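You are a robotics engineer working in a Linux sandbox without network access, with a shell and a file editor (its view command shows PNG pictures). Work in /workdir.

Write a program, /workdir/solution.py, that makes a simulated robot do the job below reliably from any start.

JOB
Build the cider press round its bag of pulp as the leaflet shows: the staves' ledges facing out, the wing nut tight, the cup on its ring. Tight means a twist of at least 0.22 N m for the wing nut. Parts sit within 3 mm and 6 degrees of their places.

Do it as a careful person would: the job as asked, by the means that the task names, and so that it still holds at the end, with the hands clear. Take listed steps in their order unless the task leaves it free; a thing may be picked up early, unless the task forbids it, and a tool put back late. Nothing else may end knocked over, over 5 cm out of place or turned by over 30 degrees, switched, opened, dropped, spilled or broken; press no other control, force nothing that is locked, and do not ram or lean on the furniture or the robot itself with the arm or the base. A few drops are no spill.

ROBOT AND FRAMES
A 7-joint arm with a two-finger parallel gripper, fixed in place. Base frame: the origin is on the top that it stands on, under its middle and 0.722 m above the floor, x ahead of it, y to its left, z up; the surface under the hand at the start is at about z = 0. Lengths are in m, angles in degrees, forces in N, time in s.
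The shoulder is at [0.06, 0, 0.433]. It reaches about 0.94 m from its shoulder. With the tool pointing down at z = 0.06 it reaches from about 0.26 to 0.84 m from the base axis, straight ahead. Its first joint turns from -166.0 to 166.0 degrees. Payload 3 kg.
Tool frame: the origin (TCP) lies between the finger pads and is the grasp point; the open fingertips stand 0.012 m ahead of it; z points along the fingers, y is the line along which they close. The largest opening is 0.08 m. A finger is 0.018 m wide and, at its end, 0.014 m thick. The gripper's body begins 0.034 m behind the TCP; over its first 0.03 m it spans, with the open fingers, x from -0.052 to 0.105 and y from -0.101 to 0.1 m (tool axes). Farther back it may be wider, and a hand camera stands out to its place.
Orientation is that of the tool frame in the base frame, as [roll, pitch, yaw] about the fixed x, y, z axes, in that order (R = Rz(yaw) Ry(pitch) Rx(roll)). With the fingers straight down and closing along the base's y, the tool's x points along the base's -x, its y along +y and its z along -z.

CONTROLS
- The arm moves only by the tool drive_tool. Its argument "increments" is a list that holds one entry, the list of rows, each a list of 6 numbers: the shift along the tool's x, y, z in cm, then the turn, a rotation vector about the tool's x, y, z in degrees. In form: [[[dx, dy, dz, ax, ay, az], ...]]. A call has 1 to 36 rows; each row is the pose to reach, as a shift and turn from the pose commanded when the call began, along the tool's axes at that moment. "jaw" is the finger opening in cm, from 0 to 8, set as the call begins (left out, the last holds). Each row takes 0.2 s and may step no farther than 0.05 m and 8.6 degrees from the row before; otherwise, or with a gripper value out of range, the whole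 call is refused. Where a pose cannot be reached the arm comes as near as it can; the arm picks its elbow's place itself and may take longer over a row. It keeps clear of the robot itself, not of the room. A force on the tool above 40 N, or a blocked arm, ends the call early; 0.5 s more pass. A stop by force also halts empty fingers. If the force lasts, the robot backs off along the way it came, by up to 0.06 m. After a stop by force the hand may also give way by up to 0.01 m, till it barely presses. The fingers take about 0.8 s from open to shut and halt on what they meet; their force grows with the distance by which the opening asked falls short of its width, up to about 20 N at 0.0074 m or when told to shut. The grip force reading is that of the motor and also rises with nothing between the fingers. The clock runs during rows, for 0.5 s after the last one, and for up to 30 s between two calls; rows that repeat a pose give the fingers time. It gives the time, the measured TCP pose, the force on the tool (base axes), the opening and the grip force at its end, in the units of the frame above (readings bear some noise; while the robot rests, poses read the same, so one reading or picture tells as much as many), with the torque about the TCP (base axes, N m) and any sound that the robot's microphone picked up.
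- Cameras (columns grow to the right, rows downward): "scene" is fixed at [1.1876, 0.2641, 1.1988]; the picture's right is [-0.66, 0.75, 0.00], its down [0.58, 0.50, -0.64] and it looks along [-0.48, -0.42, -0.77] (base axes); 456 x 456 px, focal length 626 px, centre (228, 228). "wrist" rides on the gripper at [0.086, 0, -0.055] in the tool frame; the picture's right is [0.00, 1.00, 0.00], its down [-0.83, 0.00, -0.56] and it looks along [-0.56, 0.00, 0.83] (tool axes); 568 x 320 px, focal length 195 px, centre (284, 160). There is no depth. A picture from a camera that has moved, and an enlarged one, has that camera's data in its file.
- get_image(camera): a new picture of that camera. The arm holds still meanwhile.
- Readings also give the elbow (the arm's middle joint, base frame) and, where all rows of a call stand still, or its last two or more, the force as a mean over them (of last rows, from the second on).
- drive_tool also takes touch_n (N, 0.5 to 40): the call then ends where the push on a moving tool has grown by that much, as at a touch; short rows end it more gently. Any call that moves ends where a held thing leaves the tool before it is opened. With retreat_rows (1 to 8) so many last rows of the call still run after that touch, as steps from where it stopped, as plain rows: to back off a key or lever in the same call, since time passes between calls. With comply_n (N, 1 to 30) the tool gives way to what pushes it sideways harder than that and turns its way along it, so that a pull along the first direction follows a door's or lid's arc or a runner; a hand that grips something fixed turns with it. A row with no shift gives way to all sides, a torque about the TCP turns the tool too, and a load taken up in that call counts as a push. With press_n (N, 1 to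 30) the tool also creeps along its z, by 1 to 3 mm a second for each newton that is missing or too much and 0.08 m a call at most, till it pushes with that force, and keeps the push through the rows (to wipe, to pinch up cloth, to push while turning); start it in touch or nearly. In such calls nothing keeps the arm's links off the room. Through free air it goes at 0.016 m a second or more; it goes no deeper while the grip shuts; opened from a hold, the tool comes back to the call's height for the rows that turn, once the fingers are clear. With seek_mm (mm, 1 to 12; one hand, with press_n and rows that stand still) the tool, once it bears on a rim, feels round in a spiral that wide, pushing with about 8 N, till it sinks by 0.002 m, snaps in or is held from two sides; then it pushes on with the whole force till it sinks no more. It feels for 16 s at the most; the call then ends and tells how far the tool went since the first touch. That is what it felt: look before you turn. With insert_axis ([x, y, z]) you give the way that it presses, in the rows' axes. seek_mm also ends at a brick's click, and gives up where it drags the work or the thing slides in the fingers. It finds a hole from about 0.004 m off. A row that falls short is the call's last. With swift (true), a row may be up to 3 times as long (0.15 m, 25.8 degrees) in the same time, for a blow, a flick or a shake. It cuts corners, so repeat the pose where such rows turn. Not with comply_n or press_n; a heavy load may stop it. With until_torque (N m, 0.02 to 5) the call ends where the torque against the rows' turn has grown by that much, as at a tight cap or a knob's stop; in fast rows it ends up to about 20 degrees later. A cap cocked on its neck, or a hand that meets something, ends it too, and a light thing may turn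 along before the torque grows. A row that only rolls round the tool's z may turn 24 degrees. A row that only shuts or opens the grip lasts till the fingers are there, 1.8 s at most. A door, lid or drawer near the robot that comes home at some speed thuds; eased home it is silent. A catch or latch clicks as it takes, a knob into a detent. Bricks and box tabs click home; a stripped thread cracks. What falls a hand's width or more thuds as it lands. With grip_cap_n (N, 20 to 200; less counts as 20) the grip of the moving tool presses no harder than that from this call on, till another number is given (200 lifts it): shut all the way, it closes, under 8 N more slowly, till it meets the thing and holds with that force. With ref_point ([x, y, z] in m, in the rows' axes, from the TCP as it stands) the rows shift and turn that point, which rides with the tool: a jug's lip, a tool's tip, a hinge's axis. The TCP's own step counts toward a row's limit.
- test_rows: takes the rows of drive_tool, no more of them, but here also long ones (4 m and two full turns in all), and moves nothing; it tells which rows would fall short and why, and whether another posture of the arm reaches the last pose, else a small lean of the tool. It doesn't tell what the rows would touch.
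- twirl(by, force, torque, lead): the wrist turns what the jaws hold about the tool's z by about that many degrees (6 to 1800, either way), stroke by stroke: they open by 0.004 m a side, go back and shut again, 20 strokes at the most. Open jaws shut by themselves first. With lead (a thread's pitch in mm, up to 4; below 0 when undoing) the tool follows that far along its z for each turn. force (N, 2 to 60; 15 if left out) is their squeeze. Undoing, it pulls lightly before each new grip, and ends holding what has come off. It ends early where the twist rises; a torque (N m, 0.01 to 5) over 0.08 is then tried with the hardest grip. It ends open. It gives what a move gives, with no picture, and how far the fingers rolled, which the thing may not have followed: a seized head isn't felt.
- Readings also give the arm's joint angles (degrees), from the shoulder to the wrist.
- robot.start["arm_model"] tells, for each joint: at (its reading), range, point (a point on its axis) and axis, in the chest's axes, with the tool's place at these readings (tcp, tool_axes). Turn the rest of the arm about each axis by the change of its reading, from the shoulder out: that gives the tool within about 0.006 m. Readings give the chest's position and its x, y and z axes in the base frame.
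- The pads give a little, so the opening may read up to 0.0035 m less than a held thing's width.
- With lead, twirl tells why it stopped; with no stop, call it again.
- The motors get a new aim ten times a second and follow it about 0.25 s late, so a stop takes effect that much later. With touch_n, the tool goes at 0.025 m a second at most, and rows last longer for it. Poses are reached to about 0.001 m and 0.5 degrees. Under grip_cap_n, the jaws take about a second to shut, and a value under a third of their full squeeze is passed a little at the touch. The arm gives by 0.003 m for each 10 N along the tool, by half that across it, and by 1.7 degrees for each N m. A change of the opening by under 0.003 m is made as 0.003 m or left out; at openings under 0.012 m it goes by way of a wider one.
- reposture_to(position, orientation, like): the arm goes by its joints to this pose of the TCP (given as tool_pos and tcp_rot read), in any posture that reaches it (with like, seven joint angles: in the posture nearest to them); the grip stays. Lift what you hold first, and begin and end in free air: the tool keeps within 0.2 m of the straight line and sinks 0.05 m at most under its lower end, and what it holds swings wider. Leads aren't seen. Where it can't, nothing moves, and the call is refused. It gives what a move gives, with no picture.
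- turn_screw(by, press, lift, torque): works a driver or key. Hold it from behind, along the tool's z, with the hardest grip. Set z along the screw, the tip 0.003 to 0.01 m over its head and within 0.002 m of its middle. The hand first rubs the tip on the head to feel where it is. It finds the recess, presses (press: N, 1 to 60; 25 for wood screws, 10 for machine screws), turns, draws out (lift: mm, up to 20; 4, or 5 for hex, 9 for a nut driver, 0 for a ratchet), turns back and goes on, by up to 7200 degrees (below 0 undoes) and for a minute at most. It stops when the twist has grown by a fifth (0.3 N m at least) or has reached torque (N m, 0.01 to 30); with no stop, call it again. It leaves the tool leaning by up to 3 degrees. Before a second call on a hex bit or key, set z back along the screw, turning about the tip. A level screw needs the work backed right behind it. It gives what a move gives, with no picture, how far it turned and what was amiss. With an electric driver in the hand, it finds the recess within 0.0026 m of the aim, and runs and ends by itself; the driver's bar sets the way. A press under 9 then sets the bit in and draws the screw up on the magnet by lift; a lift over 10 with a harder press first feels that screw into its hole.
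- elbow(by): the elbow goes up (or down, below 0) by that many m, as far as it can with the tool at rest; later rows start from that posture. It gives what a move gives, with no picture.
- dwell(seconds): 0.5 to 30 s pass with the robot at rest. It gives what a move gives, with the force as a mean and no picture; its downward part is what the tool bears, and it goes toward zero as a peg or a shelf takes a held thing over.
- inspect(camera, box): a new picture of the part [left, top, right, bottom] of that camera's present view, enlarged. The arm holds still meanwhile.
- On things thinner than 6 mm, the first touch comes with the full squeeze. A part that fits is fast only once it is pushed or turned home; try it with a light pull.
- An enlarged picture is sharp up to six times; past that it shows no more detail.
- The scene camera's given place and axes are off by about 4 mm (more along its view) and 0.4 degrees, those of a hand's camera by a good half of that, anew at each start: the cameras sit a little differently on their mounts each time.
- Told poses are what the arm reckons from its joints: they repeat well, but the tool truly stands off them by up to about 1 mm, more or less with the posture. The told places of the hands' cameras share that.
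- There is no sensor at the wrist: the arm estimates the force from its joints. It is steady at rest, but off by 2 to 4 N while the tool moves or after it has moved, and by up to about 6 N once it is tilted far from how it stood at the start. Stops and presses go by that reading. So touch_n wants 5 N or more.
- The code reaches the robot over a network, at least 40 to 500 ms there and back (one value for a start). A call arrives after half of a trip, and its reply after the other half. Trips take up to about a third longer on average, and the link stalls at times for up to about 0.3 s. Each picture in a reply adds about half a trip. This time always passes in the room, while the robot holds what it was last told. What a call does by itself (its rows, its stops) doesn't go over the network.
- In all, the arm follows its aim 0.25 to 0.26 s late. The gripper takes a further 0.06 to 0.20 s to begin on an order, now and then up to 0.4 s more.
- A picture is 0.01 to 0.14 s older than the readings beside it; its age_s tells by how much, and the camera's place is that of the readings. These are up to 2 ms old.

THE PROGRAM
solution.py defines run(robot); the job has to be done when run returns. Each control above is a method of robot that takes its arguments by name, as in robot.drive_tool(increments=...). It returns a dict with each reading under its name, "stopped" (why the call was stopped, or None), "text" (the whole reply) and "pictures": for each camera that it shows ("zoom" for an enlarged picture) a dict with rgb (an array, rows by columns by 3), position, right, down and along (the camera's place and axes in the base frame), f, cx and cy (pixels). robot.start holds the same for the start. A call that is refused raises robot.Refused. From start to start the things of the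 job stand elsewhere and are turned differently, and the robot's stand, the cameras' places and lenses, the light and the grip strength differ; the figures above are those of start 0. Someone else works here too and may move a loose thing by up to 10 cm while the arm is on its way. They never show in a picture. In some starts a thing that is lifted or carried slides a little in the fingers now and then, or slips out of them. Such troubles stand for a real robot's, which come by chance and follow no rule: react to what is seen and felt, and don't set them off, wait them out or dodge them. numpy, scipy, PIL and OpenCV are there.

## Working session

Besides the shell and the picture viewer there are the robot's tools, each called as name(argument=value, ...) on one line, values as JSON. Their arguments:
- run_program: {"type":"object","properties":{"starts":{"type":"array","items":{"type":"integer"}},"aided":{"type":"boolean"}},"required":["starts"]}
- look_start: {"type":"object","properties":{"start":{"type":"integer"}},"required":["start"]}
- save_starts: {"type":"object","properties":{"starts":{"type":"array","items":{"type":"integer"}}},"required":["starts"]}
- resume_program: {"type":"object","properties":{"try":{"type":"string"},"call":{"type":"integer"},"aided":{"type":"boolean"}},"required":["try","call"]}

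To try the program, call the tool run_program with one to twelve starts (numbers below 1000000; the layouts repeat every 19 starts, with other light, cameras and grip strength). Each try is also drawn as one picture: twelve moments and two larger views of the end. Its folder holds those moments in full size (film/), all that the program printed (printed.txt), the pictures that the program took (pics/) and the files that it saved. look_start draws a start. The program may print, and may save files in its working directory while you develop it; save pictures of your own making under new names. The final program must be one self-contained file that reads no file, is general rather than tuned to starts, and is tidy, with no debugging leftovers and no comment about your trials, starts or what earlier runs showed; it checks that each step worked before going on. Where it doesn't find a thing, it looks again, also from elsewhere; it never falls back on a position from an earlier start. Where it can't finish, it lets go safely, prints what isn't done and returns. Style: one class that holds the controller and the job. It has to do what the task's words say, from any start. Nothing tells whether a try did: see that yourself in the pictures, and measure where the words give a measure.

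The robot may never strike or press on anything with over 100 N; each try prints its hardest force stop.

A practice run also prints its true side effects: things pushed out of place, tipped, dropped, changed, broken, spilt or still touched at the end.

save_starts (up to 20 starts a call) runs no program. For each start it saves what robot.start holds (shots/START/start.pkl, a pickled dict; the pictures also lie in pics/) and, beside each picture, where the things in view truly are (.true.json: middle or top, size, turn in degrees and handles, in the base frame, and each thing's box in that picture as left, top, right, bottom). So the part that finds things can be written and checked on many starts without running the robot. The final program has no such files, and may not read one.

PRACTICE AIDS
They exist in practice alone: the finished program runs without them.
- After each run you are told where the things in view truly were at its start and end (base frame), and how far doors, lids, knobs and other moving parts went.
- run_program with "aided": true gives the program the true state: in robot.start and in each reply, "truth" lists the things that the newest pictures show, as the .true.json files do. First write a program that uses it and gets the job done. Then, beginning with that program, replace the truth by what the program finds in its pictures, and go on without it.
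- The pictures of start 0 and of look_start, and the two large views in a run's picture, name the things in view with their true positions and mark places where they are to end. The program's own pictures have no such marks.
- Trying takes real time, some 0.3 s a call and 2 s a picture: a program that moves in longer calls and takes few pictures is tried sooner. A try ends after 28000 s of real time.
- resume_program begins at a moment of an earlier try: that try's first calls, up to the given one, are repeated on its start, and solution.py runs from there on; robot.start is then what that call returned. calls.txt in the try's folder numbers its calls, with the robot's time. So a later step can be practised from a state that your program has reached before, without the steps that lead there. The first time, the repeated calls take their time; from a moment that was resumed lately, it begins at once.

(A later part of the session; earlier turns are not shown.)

```bash
cd /workdir && cat dev/p7_plan.py
```

```text
    # ------------------------------------------------------------ choosing grips

    def station(self, name, ways, grip, clutter, seated):
        """How the hand can serve a part at the end of one of its ways: come or go open, go or come loaded."""
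        tool = ways[0][-1] @ grip.pose
        if tool[2, 2] > -0.45 or not clears_part(name, grip):
            return None
        least, options = self.caution * (1.3 if seated else 2.5) * MM, []
        for play in (0.002, 0.004) if seated else (0.0035, 0.006, 0.01):
            opening = min(grip.width + 2 * play, 0.08)
            room = self.hand_room(tool, opening, clutter, 70)
            if room < least:
                break
            options.append((0.006 / room + (0.002 if seated else 0.006) / play, opening, room))
        if not options or not len(self.postures(tool)):
            return None
        cost, opening, room = min(options)
        cost += 2 * (1 + tool[2, 2]) + 2 * (seated and name == "stave" and grip.pose[0, 0] < 0)
        for rank, way in enumerate(ways):
            parts = [twisted(a, twist_between(a, b) * share) for a, b in zip(way, way[1:]) for share in (0, 0.4, 0.7, 0.9)]
            if any(self.hand_room(at @ grip.pose, grip.width, clutter) < least for at in parts):
                continue
            if name != "cup" and seated or self.lifts_clear(name, parts, way[-1], clutter):
                for back in (0.1, 0.06):
                    joints = self.reach(clutter, tool @ shift(z=-back), tool, *[at @ grip.pose for at in way[-2::-1]])
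                    if joints is not None:
                        cost += self.strain(joints).max() + 0.3 * rank + 5 * (0.1 - back)
                        return Record(way=way, opening=opening, room=room, back=back, joints=joints, cost=cost)
        return None

    def reach(self, clutter, *tools):
        """The easiest postures that take the tool through those poses, from the first in free air."""
        shunned = any(np.less(gap(tool, other), (0.02, 12)).all() for tool in tools for other in self.shunned)
        if not shunned and self.air(tools[0][None], clutter)[0] > 0.01 * self.caution - 0.014:
            joints = self.postures(*tools)
            for row in joints[:len(joints) * 3 // 4 + 1:len(joints) // 16 + 1]:
                if self.arm_room(row, clutter).min() > 0.01 * self.caution:
                    return row
        return None

    def lifts_clear(self, name, poses, rest, clutter):
        least = min(clearance(SHAPES[name], rest, clutter) - MM, 0.004)
        return all(clearance(SHAPES[name], at, clutter) >= least for at in poses)

    def ways_to(self, at, grip):
        """Ways by which a loose part can come down to that pose, or be lifted from it."""
        back = -(at @ grip.pose)[:3, 2] * (X + Y)
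        raised = [[shift(z=height) @ at, at] for height in (0.13, 0.07)]
        return raised + [[pose(0.1 * back + 0.09 * Z) @ at, pose(0.05 * back + 0.012 * Z) @ at, shift(z=0.008) @ at, at]]

    def served(self, name, site, grip, clutter):
        key = (site.pose @ grip.pose + 1).round(4).tobytes()
        if key not in site.stations:
            site.stations[key] = self.station(name, site.ways or self.ways_to(site.pose, grip), grip, clutter, bool(site.seat))
        return site.stations[key]

    def best_move(self, name, start, goals, clutter):
        """The best grip and ways to take a part from its start to one of the goals."""
        best, tried = None, 0
        for grip in grips_for(name):
            if best and (tried > 30 or grip.cost + 2 > best.cost):
                break
            if goals[0].seat and not grip.final:
                continue
            pick = self.served(name, start, grip, clutter)
            for goal in goals if pick else ():
                if best and grip.cost + pick.cost + 0.9 > best.cost:
                    break
                drop = self.served(name, goal, grip, clutter)
                if drop and (not best or grip.cost + pick.cost + drop.cost < best.cost):
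                    best = Record(grip=grip, pick=pick, drop=drop, goal=goal, cost=grip.cost + pick.cost + drop.cost)
            tried += bool(pick and best)
        return best

    def chain(self, name, start, levels, clutter):
        """The first of the moves that take a part through one site of each level, with the cost of the worst."""
        stages = levels[0]
        while stages:
            move = self.best_move(name, start, stages, clutter)
            if not move or len(levels) == 1:
                return move
            after = self.chain(name, move.goal, levels[1:], clutter)
            if after and after.pick.cost < 5:
                move.cost = max(move.cost, after.cost)
                return move
            stages = [stage for stage in stages if stage.stations is not move.goal.stations]
        return None

    def free_spot(self, thing, clutter):
        """A level, handy place with room all round, to set a part down and grip it anew."""
        spots = lattice(self.mat.pose @ shift(0, 0.1), 0.46, 0.33, 0.02).reshape(-1, 3)
        border = 0.1 if thing.name == "hoop" else 0.06
        spots = spots[ground(self.mat, spots, border) == ground(self.mat, spots, -border)]
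        spots[:, 2] = ground(self.mat, spots)
        near, near_tall = (cKDTree(clutter.marks[:2, clutter.marks[2] > height].T).query(spots[:, :2])[0] for height in (-1, 0.06))
        room = np.minimum(np.minimum(near, near_tall - 0.05), 0.12)
        reach = np.linalg.norm((spots - SHOULDER)[:, :2], axis=1)
        merit = room - 2 * np.maximum(border + 0.01 - room, 0) - 3 * (reach - 0.52) ** 2
        return spots[np.argmax(merit + self.random.normal(0, 0.005 / self.caution, len(spots)))]

    def stages(self, thing, seat, spot, attitude):
        """Sites for the part at that spot, at all turns."""
        rest, stations = resting(thing.shape, attitude), {}
        if thing.name in ROUND and abs(attitude[2, 2]) > 0.7:
            return [site(pose(spot) @ rest @ twin, stations=stations) for twin in seat.twins]
        return [site(pose(spot) @ turn(Z, yaw) @ rest) for yaw in range(0, 360, 30)]

    def seats(self, seat):
        """Sites for a part in its seat, each way round that it fits."""
        stand, stations = self.stand.pose, {}
        return [site(stand @ seat.pose @ twin, [[stand @ at @ twin for at in way] for way in seat.ways], seat, stations)
                for twin in seat.twins]

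    def plan_drop(self, goal, seat):
        """How to put the part down as it lies in the fingers: at the goal if that can be done, else on a free spot."""
        part, clutter = self.held, self.clutter()
        grip = Record(pose=inverse(self.hold), width=self.grip.width, clear=True)
        choices = [self.seats(seat) if goal.seat else [site(goal.pose)]] if goal else []
        for attitude in (UPRIGHT, squared(part.pose)) * 3:
            choices.append(self.stages(part, seat, self.free_spot(part, clutter), attitude))
        for sites, self.caution in product(choices, (1.0, 0.6, 0.3)):
            drops = [Record(**vars(drop), goal=place) for place in sites
                     for drop in [self.station(part.name, place.ways or self.ways_to(place.pose, grip), grip, clutter,
                                               bool(place.seat))] if drop]
            for drop in sorted(drops, key=lambda d: d.cost + np.abs(d.joints[-1] - self.joints).max() / 300)[:2]:
                if self.route(self.joints, drop.joints[-1], clutter):
                    return drop
        raise Impasse(f"there is nowhere to put the {part.name} down")

    def plan(self, things, seat, last=None):
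        """The next move toward filling the seat, and the part that it is for.

        A part goes straight to the seat if it can, else by way of free spots, else it is first tipped up or dragged clear.
        What the last move was meant to make possible is tried first.
        """
        name, rounds = seat.name, [(things, caution, (0, 1, 1, 2)) for caution in (1.0, 0.6, 0.3)]
        if last and last.goal and not last.goal.seat:
            rounds = [([last.thing], caution, (0, 1, 1)[:2 * last.depth - 1]) for caution in (1.0, 0.6)] + rounds
        elif last and not last.goal:
            rounds = [([last.thing], caution, (0, 1, 1, 2)) for caution in (1.0, 0.6)] + rounds
        for parts, self.caution, depths in rounds:
            seats, clutter = self.seats(seat), self.clutter(*parts)
            easiest = min((grip.cost + drop.cost for grip in grips_for(name) if grip.final for goal in seats[:4]
                           for drop in [self.served(name, goal, grip, clutter)] if drop), default=None)
            if easiest is None:
                continue
            starts = [(thing, site(thing.pose), self.clutter(thing)) for thing in parts]
            options = []
            for depth, (thing, start, clutter) in product(depths, starts):
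                spot, attitudes = self.free_spot(thing, clutter), [squared(thing.pose), UPRIGHT][2 - depth:]
                levels = [self.stages(thing, seat, spot, attitude) for attitude in attitudes]
                move = self.chain(name, start, [*levels, seats], clutter)
                if move:
                    move.thing, move.depth, move.cost = thing, depth, move.cost + 2.5 * depth
                    options.append(move)
                    if move.cost < easiest + 5 + 2.5 * depth:
                        break
            if options:
                return min(options, key=lambda option: option.cost)
            for thing, _, clutter in starts:
                move = self.plan_tip(thing, clutter) or parts is things and self.plan_drag(thing, clutter)
                if move:
                    return move
        raise Impasse(f"there is no way to bring a {name} to its place")

    def plan_tip(self, thing, clutter):
        """A move that sets an overturned part down at such a lean that it falls toward upright when let go."""
        shape, start, spot = thing.shape, site(thing.pose), self.free_spot(thing, clutter)
        leans = () if thing.name == "stave" else range(10, int(angle(thing.pose[:3, 2], Z)) - 20, 5)
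        for lean, axis in product(leans, (Y, -Y, X, -X)):
            rests = [resting(shape, turn(axis, lean + more)) for more in (-5, 0, 7)]
            if np.diff([carry(rest, shape.skin.mean(0))[2] for rest in rests]).min() > 0:
                sites = [site(pose(spot + 0.004 * Z) @ turn(Z, yaw) @ rests[1]) for yaw in range(0, 360, 30)]
                move = self.best_move(thing.name, start, sites, clutter)
                if move:
                    move.thing, move.depth = thing, 1
                    return move
        return None

    def cramp(self, name, at, clutter):
        """A rough measure of how much stands in the way of the plainest grips on a part at that pose."""
        grips = [grip for grip in grips_for(name) if at[2, :3] @ grip.pose[:3, 2] < -0.85]
        counts = [np.sum(gaps_to(hand_shape(round(grip.width / MM) + 8, 70), at @ grip.pose, clutter.marks) < 0.008)
                  for grip in grips[::len(grips) // 14 + 1]]
        return np.sqrt(min(counts, default=0)) + 40 * max(0.28 - np.linalg.norm((at[:3, 3] - SHOULDER)[:2]), 0)

    def slides(self, name, at, clutter):
        """The free ways for a part over the ground, as lists of motions, each with whether it turns."""
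        middle, corners = carry(at, SHAPES[name].centre), SHAPES[name].corners
        level = ground(self.mat, middle)
        for toward, speed, twist in product(range(0, 360, 30), (0.015, 0.005), (0,) if name in ROUND else (0, -12, 12)):
            motions = []
            for k in range(9 if twist or speed > 0.01 else 0):
                motion = pose(middle + k * speed * heading(toward)) @ turn(Z, k * twist) @ pose(-middle)
                if (ground(self.mat, carry(motion, middle), -0.01) < level * (k > 0)
                        or ground(self.mat, carry(motion @ at, corners)).max() > ground(self.mat, carry(at, corners)).max()
                        or not self.lifts_clear(name, [motion @ at], at, clutter)):
                    break
                motions.append(motion)
            yield motions, bool(twist)

    def settled(self, name, at, clutter):
        """The pose, or the level one that a leaning part takes there if nothing props it up any more."""
        shape, middle = SHAPES[name], carry(at, SHAPES[name].centre)
        rest = pose(middle * (X + Y) + ground(self.mat, middle) * Z) @ resting(shape, squared(at))
        propped = gap(at, rest)[1] < 2 or on_brink(make_thing(name, rest), self.mat) or clearance(shape, rest, clutter) < 0
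        return at if propped else rest

    def drags(self, name, at, clutter):
        """The drags that the arm can make, each with the best hold for it."""
        holds = []
        for tool, opening, firm in presses(name, at, int(1000 / self.caution ** 2), self.random):
            room = self.hand_room(tool, opening, clutter, 70)
            joints = self.reach(clutter, tool @ shift(z=-0.08), tool) if room > 0.004 * self.caution and len(holds) < 150 else None
            if joints is not None:
                holds.append((0.01 / room + self.strain(joints).max() + 3 * (1 + tool[2, 2]) - firm, tool, opening, firm))
        holds.sort(key=lambda hold: hold[0])
        for motions, turns in self.slides(name, at, clutter):
            done = 1
            for _, tool, opening, _ in [hold for hold in holds if hold[3] or not turns][:25]:
                tools = list(takewhile(lambda t: self.hand_room(t, opening, clutter, 70) > 0.004 * self.caution,
                                       (motion @ tool for motion in motions)))
                joints = None
                while len(tools) > done and joints is None:
                    joints = self.reach(clutter, tool @ shift(z=-0.08), tool, tools[len(tools) // 2], tools[-1])
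                    tools = tools[:-2] if joints is None else tools
                for k in range(done, len(tools)):
                    end = self.settled(name, motions[k] @ at, clutter)
                    yield Record(goal=None, tools=tools[:k + 1], opening=opening, end=end, joints=joints)
                done = max(done, len(tools))
                if done >= len(motions):
                    break

    def plan_drag(self, thing, clutter):
        """The first of the drags that bring a cramped part to where it can be gripped."""
        name, untried = thing.name, [(0, thing.pose, None)]
        for _ in range(5):
            if not untried:
                break
            _, at, first = untried.pop(0)
            options = [(self.cramp(name, drag.end, clutter) + 0.2 * len(drag.tools)
                        + on_brink(make_thing(name, drag.end), self.mat), drag.end, first or drag)
                       for drag in self.drags(name, at, clutter)]
            for _, end, drag in sorted(options, key=lambda option: option[0])[:25]:
                picks = (self.served(name, site(end), grip, clutter) for grip in grips_for(name)[::3])
                if any(pick and pick.cost < 4 / self.caution for pick in picks):
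                    drag.thing = thing
                    return drag
            untried = sorted([option for option in untried + options if np.greater(gap(option[1], at), (0.025, 20)).any()],
                             key=lambda option: option[0])
        return None
```

```bash
cd /workdir && cat dev/p6_control.py
```

```text
# ---------------------------------------------------------------- the controller and the job

RUN_UP = np.array([1.5, 1.5, 5]) * MM
PECKS = [(0, 0), (0, 0), (1.2, 0), (-1.2, 0), (0, 1), (0, -1), (2.4, 0), (-2.4, 0), (1.2, 1), (-1.2, -1), (1.2, -1), (-1.2, 1)]
PITCH, STROKE, TIGHT = 1.6 * MM, (-80, 100), 0.45
Mishap, Impasse = InterruptedError, LookupError


class CiderPress:
    """Drives the robot through the leaflet's steps."""

    def __init__(self, robot):
        self.robot = robot
        self.random = np.random.default_rng(0)
        self.limits = np.array(robot.start["arm_model"]["range"]).T
        self.mount = np.eye(4)
        self.things = [make_thing("pedestal", np.eye(4))]
        self.focal = robot.start["pictures"]["wrist"]["f"]
        self.caution, self.shunned, self.tight = 1.0, [], False
        self.mat = self.stand = self.footing = None
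        self.held = self.hold = self.known_hold = self.grip = None
        self.opening = robot.start["width"]
        self.note(robot.start)
        self.aim = self.above = self.tool

    # ------------------------------------------------------------ moving

    def note(self, reply):
        self.tool = pose(reply["tool_pos"], Rotation.from_euler("xyz", reply["tcp_rot"], degrees=True).as_matrix())
        self.joints = np.array(reply["joint angles"])
        self.force, self.torque = np.array(reply["ft_force"]), np.array(reply["ft_torque"])
        self.width = reply["width"]
        self.stopped = reply["stopped"]
        self.reply = reply
        log_stop(self)
        if self.held and self.width < max(self.grip.width - 0.005, 0.3 * self.grip.width):
            part, self.held, self.aim = self.held, None, self.tool
            part.pose, part.last, part.lost = NOWHERE, self.tool @ self.hold, True
            raise Mishap(f"the {part.name} slipped out of the fingers")

    def rows(self, poses):
        twists = [twist_between(np.eye(4), inverse(self.aim) @ p) for p in poses]
        return [[np.r_[100 * t[:3], np.degrees(t[3:])].round(4).tolist() for t in twists]]

    def move(self, *targets, stride=0.025, swing=7.0, rest=0, **options):
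        """Moves the tool in straight lines. Only a move that feels its way (options) may be stopped."""
        poses = [self.aim]
        for target in targets:
            start = poses[-1]
            distance, degrees = gap(start, target)
            count = int(max(distance / stride, degrees / swing)) + 1
            poses += [twisted(start, twist_between(start, target) * (k + 1) / count) for k in range(count)]
        poses = poses[1:] + poses[-1:] * rest
        while poses:
            part, poses = poses[:36], poses[36:]
            self.note(self.robot.drive_tool(increments=self.rows(part), **options))
            distance, degrees = gap(self.tool, part[-1])
            if self.stopped or distance > 0.008 or degrees > 4:
                self.aim = self.tool
                if options:
                    return
                self.shunned.append(poses[-1] if poses else part[-1])
                raise Mishap(f"the hand did not get where it was to go: {self.stopped}")
            self.aim = part[-1]

    def jaws(self, opening, **options):
        self.opening = min(opening, 0.08)
        self.move(self.aim, jaw=round(100 * self.opening, 3), **options)

    def travel(self, joints):
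        """Takes the arm to that posture through free air."""
        clutter = self.clutter()
        route = self.route(self.joints, joints, clutter)
        if route is None:
            self.shunned.append(link_poses(joints)[7])
            raise Mishap("no free way for the arm")
        for posture in route:
            self.swing_to(posture)

    def swing_to(self, joints, splits=2):
        """Goes to the posture by the joints, in stages where the tool's path would bulge or sag."""
        places = link_poses(np.linspace(self.joints, joints, 9))[:, 7, :3, 3]
        bulge = np.linalg.norm(places - np.linspace(places[0], places[-1], 9), axis=1).max()
        if bulge > 0.14 or places[:, 2].min() < places[[0, -1], 2].min() - 0.03:
            self.swing_to((self.joints + joints) / 2, splits)
            self.swing_to(joints, splits)
            return
        target = link_poses(joints)[7]
        angles, self.above = Rotation.from_matrix(target[:3, :3]).as_euler("xyz", degrees=True), None
        try:
            reply = self.robot.reposture_to(position=target[:3, 3].tolist(), orientation=angles.tolist(), like=joints.tolist())
        except self.robot.Refused:
            log("refused", self.joints, joints, splits)
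            if splits:
                self.swing_to((self.joints + joints) / 2, splits - 1)
                self.swing_to(joints, splits - 1)
            else:
                self.move(*link_poses(np.linspace(self.joints, joints, 6))[1:, 7], stride=0.015, swing=5)
                self.above = self.aim
            return
        self.note(reply)
        log_swing(self, joints)
        arrived = not self.stopped and gap(self.tool, target)[0] < 0.01
        self.aim = self.above = target if arrived else self.tool
        if not arrived:
            self.shunned.append(target)
            raise Mishap(f"the arm was stopped on its way: {self.stopped}")

    # ------------------------------------------------------------ room for the arm and the hand

    def others(self, *skipped):
        return [t for t in self.things if t is not self.held and not any(t is s for s in skipped)]

    def clutter(self, *skipped):
        return make_clutter(self.others(*skipped))

    def floor(self, points):
        """Height up to which the room under the points counts as taken."""
        return ground(self.mat, points, 0.004) if self.mat else np.full(points.shape[:-1], 0.29)

    def room(self, centres, sizes, clutter):
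        """The least free space round a set of balls (..., ball, 3)."""
        above = centres[..., 2] - self.floor(centres)
        return (np.minimum(clutter.tree.query(centres, distance_upper_bound=0.15)[0], above) - sizes).min(-1)

    def arm_room(self, joints, clutter):
        """Free space round the arm's links, and between the hand and the arm."""
        frames = link_poses(joints)
        balls = arm_balls(frames)
        hand = np.einsum("nij,kj->nki", frames[:, 7, :3, :3], HAND_BALLS[:, :3]) + frames[:, None, 7, :3, 3]
        outer, sizes = np.concatenate([balls[:, 10:], hand], 1), np.r_[BALL_SIZE[10:], HAND_BALLS[:, 3]]
        column = np.clip(outer[..., 2:], 0.1, SHOULDER[2]) * Z + SHOULDER * (X + Y)
        girth = np.interp(outer[..., 2], (0.12, 0.2), (0.078, 0.06))
        to_column = (np.linalg.norm(outer - column, axis=2) - girth - sizes).min(1)
        to_arm = np.linalg.norm(outer[:, :, None] - balls[:, None, :4], axis=3) - BALL_SIZE[:4] - sizes[:, None]
        to_wrist = np.linalg.norm(hand[:, :, None] - balls[:, None, 7:11], axis=3) - BALL_SIZE[7:11] - HAND_BALLS[:, 3:]
        to_itself = np.minimum(to_column, to_arm.min((1, 2))) - 0.014 * self.caution
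        return np.minimum.reduce([self.room(balls, BALL_SIZE, clutter), to_itself, to_wrist.min((1, 2)) + 0.02])

    def air(self, tools, clutter):
        """Free space round the hand, and what it carries, at tool poses on its way."""
        balls = HAND_BALLS
        if self.held:
            points = carry(self.hold, self.held.shape.marks)
            balls = np.r_[balls, np.c_[points, np.full(len(points), 0.006)]]
        centres = np.einsum("nij,kj->nki", tools[:, :3, :3], balls[:, :3]) + tools[:, None, :3, 3]
        return self.room(centres, balls[:, 3], clutter)

    def hand_room(self, tool, opening, clutter, sweep=0):
        """Free space round the hand's true shape, up to 0.02 m. The fingertips may go near the ground."""
        hand = hand_shape(round(opening / MM), sweep)
        corners = carry(tool, hand.corners)
        height = corners[:, 2] - self.floor(corners)
        least = min(0.02, np.where(hand.corners[:, 2] > 0, 8 * (height - 0.7 * MM), height).min())
        return least if least < 0 else clearance(hand, tool, clutter, least)

    def strain(self, joints):
        """How awkward postures are: near the joints' ends, stretched, or with the elbow aside."""
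        spare = np.minimum(joints - self.limits[0], self.limits[1] - joints)
        return (np.sum(np.maximum(1 - spare / 25, 0) ** 2, -1) + np.maximum(1 - joints[..., 3] / 55, 0) ** 2 * 3
                + (np.maximum(joints[..., 3] - 152, 0) / 8) ** 2 + (joints[..., 2] / 110) ** 2 + (joints[..., 4] / 200) ** 2)

    def postures(self, *tools):
        """The rows of postures that take the tool through those poses, the easiest first."""
        joints = np.stack([solve_arm(tool, ROLLS).reshape(-1, 7) for tool in tools], 1)
        valid = ((joints > self.limits[0] + 4) & (joints < self.limits[1] - 4)).all((1, 2)) & (joints[..., 3] > 36).all(1)
        joints = joints[valid & (np.abs(np.diff(joints, axis=1)) < 50).all((1, 2))]
        return joints[np.argsort(self.strain(joints).max(1))]

    def freedom(self, joints, clutter):
        """Free space round the arm, the hand and its load in each posture."""
        return np.minimum(self.air(link_poses(joints)[:, 7], clutter), self.arm_room(joints, clutter) + 0.012)

    def free_stretch(self, start, end, ends, clutter):
        """How far a line of postures keeps its height and its distance, or at least gains them near the route's ends."""
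        joints = np.linspace(start, end, int(np.abs(end - start).max() / 2) + 3)
        places = link_poses(joints)[:, 7, :3, 3]
        gone = np.linalg.norm(places[:, None] - ends.places, axis=2)
        needed = np.minimum(ends.margin, (ends.freedom - 0.003 + 0.1 * gone).min(1))
        lowest = np.minimum(0.18, (ends.places[:, 2] - 0.01 + 0.3 * gone).min(1))
        blocked = np.flatnonzero((self.freedom(joints, clutter) < needed) | (places[:, 2] < lowest))
        return joints[max(blocked[0] - 3, 0)] if len(blocked) else end

    def raised(self, joints, height, scatter=0.0):
        """The posture most like that one with the tool higher up and nearer to a handy reach; the tool leans if it must."""
        tool = link_poses(joints)[7]
        out = (tool[:3, 3] - SHOULDER) * (X + Y)
        step = np.clip(0.45 - np.linalg.norm(out), -height, height) * unit(out) / 2 + self.random.normal(height * Z, scatter)
        options = self.postures(pose(step) @ tool)[:, 0]
        costs = np.abs(options - joints).max(1) + 10 * self.strain(options)
        if costs.min(initial=np.inf) < 75:
            return options[costs.argmin()]
        rates = link_poses(joints + np.eye(7)[:4])[:, 7, :3, 3] - tool[:3, 3]
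        return np.clip(joints + np.r_[np.linalg.lstsq(rates.T, step, 0.1)[0], 0, 0, 0], *(self.limits + DETOUR_MARGINS))

    def route(self, start, end, clutter):
        """The postures by which to go to the end: by way of raised ones, or else as two trees of them find."""
        both = np.array([start, end])
        ends = Record(places=link_poses(both)[:, 7, :3, 3], freedom=self.freedom(both, clutter))
        trees = [[start]], [[end]]

        def grow(tree, aim):
            path = min(tree, key=lambda path: np.linalg.norm((path[-1] - aim) * JOINT_WEIGHTS))
            tree.append([*path, self.free_stretch(path[-1], aim, ends, clutter)])
            return tree[-1][-1]

        for attempt in range(400):
            side, ends.margin = attempt % 2, np.interp(attempt, (40, 250), (0.022, 0.011))
            if attempt < 7 or attempt % 6 < 2:
                aim = self.raised(both[side], 0.07 * (1 + (attempt - 1) // 2 % 3), 0.06 * (attempt > 6)) if attempt else start
            else:
                near = trees[side][self.random.integers(len(trees[side]))][-1]
                toward = (both[1 - side] - near) * self.random.random((16, 7)) + self.random.normal(0, 30, (16, 7))
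                aims = np.clip(near + toward * self.random.uniform(0.2, 1), *(self.limits + DETOUR_MARGINS))
                aim = aims[np.argmax(np.minimum(self.freedom(aims, clutter), 0.07))]
            aim = grow(trees[side], aim)
            if grow(trees[1 - side], aim) is aim:
                path, route = [*trees[0][-1], *trees[1][-1][-2::-1]], []
                while len(path) > 1:
                    path = path[next((k for k in range(len(path) - 1, 1, -1)
                                      if self.free_stretch(path[0], path[k], ends, clutter) is path[k]), 1):]
                    route.append(path[0])
                return route
        return None

    # ------------------------------------------------------------ looking

    def snap(self, points=None, margin=0.01):
        """A picture by the hand's camera, enlarged to the points, or to all above the fingers."""
        box_ = np.array([93, 0, 475, 215])
        if points is not None:
            camera = Record(pose=self.tool @ CAMERA @ self.mount, f=self.focal, centre=WRIST_SIZE / 2)
            pixels = project(camera, points)
            pad = margin * camera.f / np.linalg.norm(points - camera.pose[:3, 3], axis=1).min()
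            low, high = np.clip([pixels.min(0) - pad, pixels.max(0) + pad], 0, WRIST_SIZE)
            half = WRIST_SIZE * np.clip(((high - low) / WRIST_SIZE).max(), 1 / 6, 1) / 2
            middle = np.clip((low + high) / 2, half, WRIST_SIZE - half)
            box_ = np.r_[middle - half, middle + half]
        picture = self.robot.inspect(camera="wrist", box=np.round(box_).astype(int).tolist())["pictures"]["zoom"]
        view = make_view(picture, self.mount)
        self.aim = self.tool = view.tool = view.told @ inverse(CAMERA)
        view.blockers = [Record(shape=finger_shape(round(self.width / MM)), pose=view.tool)]
        return view

    def face(self, point, eyes, merit=None):
        """Takes the camera to the best of the eyes that it can reach, looking at the point."""
        clutter, options = self.clutter(), []
        for k, eye in enumerate(eyes):
            along = unit(point - eye)
            side = unit(np.cross(along, [0.6, 0.8, 0.01]))
            frame = pose(eye, np.c_[side, np.cross(along, side), along])
            tools = np.array([frame @ turn(Z, roll) @ inverse(SIGHT) for roll in range(0, 360, 30)])
            for tool in tools[self.air(tools, clutter) > 0.02]:
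                joints = self.postures(tool)[:12, 0]
                if len(joints):
                    cost = self.strain(joints) + np.abs(joints - self.joints).max(1) / 70
                    options.append((cost.min() - (0 if merit is None else merit[k]), joints[cost.argmin()]))
        for _, joints in sorted(options, key=lambda option: option[0])[:40]:
            if self.arm_room(joints[None], clutter)[0] > 0.02 and self.route(self.joints, joints, clutter):
                try:
                    self.travel(joints)
                    return True
                except Mishap as mishap:
                    print(f"Setback: {mishap}.")
        return False

    def survey_spots(self):
        """Points of the table to look at: those on or near the mat as the scene camera shows it."""
        spots = np.array([(x, y, 0) for x in np.arange(-0.3, 0.95, 0.2) for y in np.arange(-0.9, 0.95, 0.2)])
        reach = np.linalg.norm(spots[:, :2] - SHOULDER[:2], axis=1)
        spots = spots[(reach > 0.13) & (reach < 0.9)]
        scene = make_view(self.robot.start["pictures"]["scene"])
        cells = np.stack([*np.meshgrid(np.arange(-0.5, 1.2, 0.01), np.arange(-1.2, 1.2, 0.01)), np.zeros((240, 170))], -1)
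        green = is_green(sample(scene, cells)) & in_frame(scene, cells) & (np.linalg.norm(cells, axis=2) < 1.1)
        green = cv2.morphologyEx(green.astype(np.uint8), cv2.MORPH_OPEN, np.ones((5, 5)))
        if green.sum() > 1000:
            spots = spots[cKDTree(cells[green > 0]).query(spots)[0] < 0.19]
        return spots

    def survey(self, scatter=0.0):
        """Pictures of the whole table from above."""
        views, spots = [], [spot + self.random.normal(0, scatter, 3) * (X + Y) for spot in self.survey_spots()]
        while spots:
            here = (self.tool @ CAMERA)[:3, 3]
            spot = spots.pop(int(np.argmin([np.linalg.norm((s - here)[:2]) + 0.3 * np.radians(bearing(s - SHOULDER))
                                            for s in spots])))
            outward = unit((spot - SHOULDER) * (X + Y))
            aside = np.array([0, -0.1, 0.1, -0.2, 0.2, 0.3])
            if self.face(spot, [spot + 0.45 * Z + a * outward for a in aside], -6 * np.abs(aside)):
                views.append(self.snap())
        return views
```

```bash
cd /workdir && cat dev/p3_vision.py && cat dev/t_state.py | head -80 && ls dev tools
```

```text
# ---------------------------------------------------------------- pictures and edge fitting

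def leeway(across, up, tilt, yaw):
    """The twists (columns) by which a pose may be off: across and up in mm, tilt and yaw in degrees."""
    return np.diag(np.r_[np.array([across, across, up]) * MM, np.radians([tilt, tilt, yaw])])


def leeway_in_hand(tool, origin, slide, swivel):
    """The same for a thing between the pads: it can slide along them and swivel between them."""
    axes = tool[:3, :3]
    turns = axes * np.radians([0.5, swivel, 1.0])
    return np.block([[axes * np.array([slide, 0.5, slide]) * MM, np.cross(turns.T, origin - tool[:3, 3]).T],
                     [np.zeros((3, 3)), turns]])


STEADY = leeway(0, 0, 0, 0)
JITTER = leeway(0.3, 0.3, 0.04, 0.04)


def make_view(picture, mount=None):
    """A picture with its camera; mount corrects the camera's told pose."""
    axes = Rotation.from_matrix(np.array([picture[k] for k in ("right", "down", "along")]).T)
    told = pose(picture["position"], axes.as_matrix())
    return Record(told=told, pose=told if mount is None else told @ mount, f=picture["f"],
                  centre=np.array([picture["cx"], picture["cy"]]) - 0.5,
                  size=np.array(picture["rgb"].shape[1::-1]), blockers=[], mask=None,
                  image=picture["rgb"].astype(np.float32))


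def project(view, points):
    local = (points - view.pose[:3, 3]) @ view.pose[:3, :3]
    return view.centre + view.f * local[..., :2] / np.maximum(local[..., 2:], 1e-3)


def in_frame(view, points, border=3):
    pixels = project(view, points)
    return ((pixels > border) & (pixels < view.size - 1 - border)).all(-1)


def sample(view, points, image=None):
    """Picture values at a two-dimensional array of points."""
    pixels = project(view, points).astype(np.float32)
    return cv2.remap(view.image if image is None else image, pixels, None, cv2.INTER_LINEAR,
                     borderMode=cv2.BORDER_REPLICATE)


def in_sight(view, points, others):
    seen = in_frame(view, points)
    for other in [*others, *view.blockers]:
        if seen.any():
            seen[seen] = ~hidden(other.shape, other.pose, view.pose[:3, 3], points[seen])
    return seen


def showing(shape, eye):
    """Which edge pieces are outlines or creases that face the eye (given in the shape's frame)."""
    face1, face2 = (np.sum(n * (shape.mid - eye), 1) < 0 for n in (shape.n1, shape.n2))
    return (face1 != face2) | (shape.sharp & face1)


def edge_profiles(view, thing, others, reach, steps=41):
    """For each visible edge piece, how edge-like the picture is within reach across it."""
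    shape, eye = thing.shape, view.pose[:3, 3]
    mid, half = carry(thing.pose, shape.mid), shape.half @ thing.pose[:3, :3].T
    across = np.cross(half, unit(mid - eye))
    keep = showing(shape, carry(inverse(thing.pose), eye)) & (np.linalg.norm(across, axis=1) > 0.4 * MM)
    keep[keep] = in_sight(view, mid[keep], [thing, *others])
    if not keep.any():
        return None
    mid = carry(thing.pose, (shape.mid + thing.bevel * shape.inward)[keep])
    half, length, across = half[keep], 2 * np.linalg.norm(across[keep], axis=1), unit(across[keep])
    pixel = np.median((mid - eye) @ view.pose[:3, 2]) / view.f
    offsets = np.linspace(-reach, reach, steps)
    step = offsets[1] - offsets[0]
    image = cv2.GaussianBlur(view.image, None, 0.6 * step / pixel) if step > pixel else view.image
    lines = mid[:, None] + offsets[:, None] * across[:, None]
    strip = np.mean([sample(view, lines + s * half[:, None], image) for s in np.linspace(-0.8, 0.8, 5)], 0)
    width = max(0.7 * pixel / step, 0.8)
    level = gaussian_filter1d(strip, 6 * width, axis=1, mode="nearest")
    level = 0.5 * level + 0.5 * level.mean(2, keepdims=True) + 12
    slope = np.linalg.norm(gaussian_filter1d(strip, width, axis=1, order=1, mode="nearest") / level, axis=2) * width
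    return Record(view=view, index=np.flatnonzero(keep), mid=mid, across=across, pixel=pixel, slope=slope,
                  strength=slope / (slope + 0.03), reach=reach, step=step, weight=np.minimum(length / (6 * MM), 1))


def edge_peaks(edges, most=4):
    """Offsets and strengths of the strongest edges found across each piece."""
    before, at, after = edges.slope[:, :-2], edges.slope[:, 1:-1], edges.slope[:, 2:]
    peak = (at >= before) & (at > after)
    fraction = 0.5 * (before - after) / np.minimum(before - 2 * at + after, -1e-9)
    offset = (np.arange(1, at.shape[1] + 1) + fraction * peak) * edges.step - edges.reach
    strength = edges.strength[:, 1:-1] * peak
    best = np.argsort(-strength, axis=1)[:, :most]
    return np.take_along_axis(offset, best, 1), np.take_along_axis(strength, best, 1)


def lever(edges, origin):
    """How a twist about the origin moves each edge piece across itself."""
    return np.c_[edges.across, np.cross(edges.mid - origin, edges.across)]


def search_pose(thing, views, others, spread, rng):
    """Moves the thing, within about its spread, to where its edges agree best."""
    corners = thing.shape.corners @ thing.pose[:3, :3].T
    swept = np.linalg.norm(spread[:3].T + np.cross(spread[3:].T, corners[:, None]), axis=2).max()
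    found = [e for e in (edge_profiles(v, thing, others, np.clip(2.6 * swept, 3 * MM, 25 * MM), 61) for v in views) if e]
    if not found:
        return
    levers = np.concatenate([lever(e, thing.pose[:3, 3]) for e in found]) @ spread / found[0].step
    merit = np.concatenate([(e.strength - gaussian_filter1d(e.strength, max(8, 3 * e.pixel / e.step), axis=1))
                            * e.weight[:, None] for e in found])
    merit[:, [0, -1]] = 0
    chosen = rng.permutation(len(merit))[:400]
    levers, merit, rows = levers[chosen], merit[chosen], np.arange(len(chosen))
    tries = np.r_[np.zeros((1, 6)), rng.normal(size=(2000, 6))]
    for blur in (2.5, 1.8, 1.2, 0.8, 0.6):
        columns = np.clip(np.rint(tries @ levers.T + 30), 0, 60).astype(int)
        score = gaussian_filter1d(merit, blur, axis=1)[rows, columns].mean(1)
        best = tries[np.argsort(0.001 * np.sum(tries ** 2, 1) - score)[:20]]
        tries = np.r_[best, np.repeat(best, 30, 0) + rng.normal(size=(600, 6)) * blur / 12]
    thing.pose = twisted(thing.pose, spread @ best[0])


def settle_poses(things, spreads, views, others, reach, mount_spread=STEADY, view_spread=STEADY):
    """Least-squares fit of the things' edges to the nearest ones in the pictures.

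    Each thing may move by about its spread, and its rounded edges may show a little inside its shape.
    The camera's common error (which is returned) and each picture's own are fitted too.
    """
    found, blocks = [], []
    for (i, thing), (k, view) in product(enumerate(things), enumerate(views)):
        e = edge_profiles(view, thing, [t for t in [*things, *others] if t is not thing], reach)
        if e:
            own = -lever(e, view.pose[:3, 3]) @ np.kron(np.eye(2), view.pose[:3, :3])
            shrink = np.sum(thing.shape.inward[e.index] @ thing.pose[:3, :3].T * e.across, 1)
            blocks.append(np.c_[own, np.kron(np.eye(len(things))[i], lever(e, thing.pose[:3, 3])),
                                np.kron(np.eye(len(views))[k], own), np.outer(shrink, np.eye(len(things))[i])])
            found.append(e)
    if not found:
        return np.zeros(6)
    scale = block_diag(mount_spread, *spreads, *[view_spread] * len(views), 0.2 * MM * np.eye(len(things)))
    levers = np.concatenate(blocks) @ scale
    offsets, strengths = (np.concatenate(p) for p in zip(*map(edge_peaks, found)))
    noise = np.concatenate([np.full(len(e.mid), 0.15 * MM + 0.3 * e.pixel) for e in found])
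    weight = np.concatenate([e.weight for e in found]) / (2 * noise) ** 2
    rows, x = np.arange(len(levers)), np.zeros(len(scale))
    for share in (0.5, 0.4, 0.3, 0.2, 0.15, 0.1):
        width = np.maximum(share * reach, 1.5 * noise)[:, None]
        likely = strengths ** 2 * np.exp(-0.5 * ((offsets - (levers @ x)[:, None]) / width) ** 2)
        best = likely.argmax(1)
        weighted = levers.T * weight * likely[rows, best]
        x = np.linalg.solve(weighted @ levers + np.eye(len(x)), weighted @ offsets[rows, best])
    changes = scale @ x
    for thing, twist, bevel in zip(things, changes[6:-len(things)].reshape(-1, 6), changes[-len(things):]):
        thing.pose, thing.bevel = twisted(thing.pose, twist), np.clip(thing.bevel + bevel, 0, 0.6 * MM)
    return changes[:6]


def edge_support(thing, views, others):
    """How well (0 to 1) the pictures, within their masks, bear out all of the thing's visible edges, and their count."""
    hits, seen = np.zeros((2, len(thing.shape.mid)))
    for view in views:
        pixel = np.linalg.norm(thing.pose[:3, 3] - view.pose[:3, 3]) / view.f
        e = edge_profiles(view, thing, others, 2 * MM + 2 * pixel, 21)
        if e:
            offset, strength = edge_peaks(e)
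            clear = np.minimum(2 * strength / (3 - 2 * strength), 1) ** 2
            weight = e.weight * (1 if view.mask is None else sample(view, e.mid[None], view.mask)[0] > 0.95)
            hits[e.index] += weight * (clear * np.exp(-0.5 * (offset / (0.5 * MM + 0.5 * e.pixel)) ** 2)).max(1)
            seen[e.index] += weight
    return (np.maximum(hits / (seen + 1e-9), 0.02) ** 0.2 @ seen / (seen.sum() + 1)) ** 5, seen.sum()


def refit(thing, views, others, spread, rng):
    """Fits the thing to the pictures that show it and notes how well they bear it out."""
    middle = carry(thing.pose, thing.shape.centre)
    views = sorted((v for v in views if in_frame(v, carry(thing.pose, thing.shape.marks)).mean() > 0.15),
                   key=lambda v: np.linalg.norm(v.pose[:3, 3] - middle) / v.f)[:7]
    others = [t for t in others if t is not thing]
    pixel = np.mean([np.linalg.norm(v.pose[:3, 3] - middle) / v.f for v in views] or [0])
    if np.abs(spread[:3]).max() > 1.6 * MM:
        search_pose(thing, views, others, spread, rng)
    for reach in (2 * MM + 1.5 * pixel, 1 * MM + pixel):
        settle_poses([thing], [spread], views, others, reach, view_spread=JITTER)
    thing.support, thing.evidence = edge_support(thing, views, others)
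    return thing
"""helpers: job from a state pickle; why a part can't be picked"""
import sys; sys.path.insert(0,'/workdir/dev')
from devlib import *
from collections import Counter
G=load(*ALL); globals().update(G)
np.set_printoptions(suppress=True,precision=2,linewidth=150,legacy='1.25')
def getjob(run,n):
    d=pickle.load(open(glob.glob('/workdir/runs/%s*'%run)[0]+'/state%02d.pk'%n,'rb'))
    job=CiderPress(Record(start=pickle.load(open('/workdir/shots/0/start.pkl','rb'))))
    job.things=[make_thing(n,p) for n,p,s in d['things']]
    for t,(n,p,s) in zip(job.things,d['things']): t.seat=LEAFLET[s[0]] if s else None
    job.mat,job.stand=job.things[1],next(t for t in job.things if t.name=='stand'); return job
def why(c,th):
    cl=c.clutter(th); C=Counter(); L=[]
    for g in grips_for(th.name):
        tool=th.pose@g.pose
        if tool[2,2]>-.45 or not clears_part(th.name,g): continue
        J=c.postures(tool); r=c.hand_room(tool,min(.08,g.width+.007),cl,70)
        ok=c.served(th.name,site(th.pose),g,cl) is not None
        C[(len(J)>0,r>.0025*c.caution,ok)]+=1; L.append((r,angle(tool[:3,2],-Z),g.width,g.pose[:3,3]*1000,len(J),ok))
    print(th.name,show(th.pose),'ik,hand,served:',dict(C))
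    for l in sorted(L,key=lambda l:-l[0])[:4]: print('   hand %.1f tilt %.0f w %.0f'%(l[0]*1e3,l[1],l[2]*1e3),*l[3:])
if __name__=='__main__':
    job=getjob(sys.argv[1],int(sys.argv[2])); seat=LEAFLET[int(sys.argv[3])]
    for th in job.candidates(seat.name,None):
        for job.caution in (1,.3): why(job,th)
def jobview(run,pattern):
    """job as it was at the first logged view after that log line; returns job, part"""
    R=glob.glob('/workdir/runs/%s*'%run)[0]; L=open(R+'/log.txt').read(); n=int(L[L.index(pattern):].split('[view ')[1].split(']')[0])
    d=pickle.load(open('%s/v%03d.pk'%(R,n),'rb'))
    job=CiderPress(Record(start=pickle.load(open('/workdir/shots/0/start.pkl','rb'))))
    part=make_thing(*d['things'][0]); job.things=[make_thing(*t) for t in d['others']]+[part]
    job.mat,job.stand=job.things[1],next(t for t in job.things if t.name=='stand'); return job,part
def sketch(job,part,S=1500,half=.17):
    c=middle_of(part); n=int(2*half*S); im=np.full((n,n,3),255,np.uint8)
    def px(p): return np.c_[(half-(p[:,1]-c[1]))*S,(half-(p[:,0]-c[0]))*S].astype(np.int32)
    cv2.polylines(im,[px(carry(job.mat.pose,np.array([[-.469,-.259,0],[.469,-.259,0],[.469,.259,0],[-.469,.259,0]])))],True,(0,160,0),1)
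    for t in job.things:
        P=carry(t.pose,t.shape.skin); P=P[P[:,2]<.29]; P=P[np.argsort(P[:,2])]
        for p,q in zip(P,px(P)):
            if 0<=q.min() and q.max()<n: cv2.circle(im,tuple(q.tolist()),2,(0,0,255) if t is part else (int(min(255,p[2]*2500)),int(200-min(200,p[2]*1500)),0),-1)
    cv2.line(im,(n//2,n//2),tuple(px(np.array([[.06,0]]))[0].tolist()),(150,150,150)); return cv2.copyMakeBorder(im,1,1,1,1,0)
dev:
__pycache__
base.py
build.py
cal_test.py
dbg.py
devlib.py
droplib.py
droptest.py
ed.py
inject.py
leaf.py
p1_geom.py
p2_arm.py
p3_vision.py
p4_shapes.py
p4b_grips.py
p5_find.py
p6_control.py
p7_plan.py
p8_job.py
resume.py
resume.txt
show_found.py
t_anchor.py
t_case.py
t_cases.py
t_cup.py
t_drag.py
t_drift.py
t_dropview.py
t_eps.py
t_fallen.py
t_find.py
t_fv.py
t_hold.py
t_last4.py
t_leaf.py
t_lost.py
t_map.py
t_mat.py
t_odd.py
t_oddplan.py
t_ph.py
t_plan.py
t_ref.py
t_ring.py
t_seats.py
t_sq.py
t_state.py
t_views.py
t_why.py
t_why2.py
tiptest.py
x_drag.py
x_nut.py
x_socket.py

tools:
chk.py
drift.py
finals.py
find_all.sh
mont.py
odd.sh
plan_all.sh
res.sh
slips.py
tail.sh
vafter.sh
```

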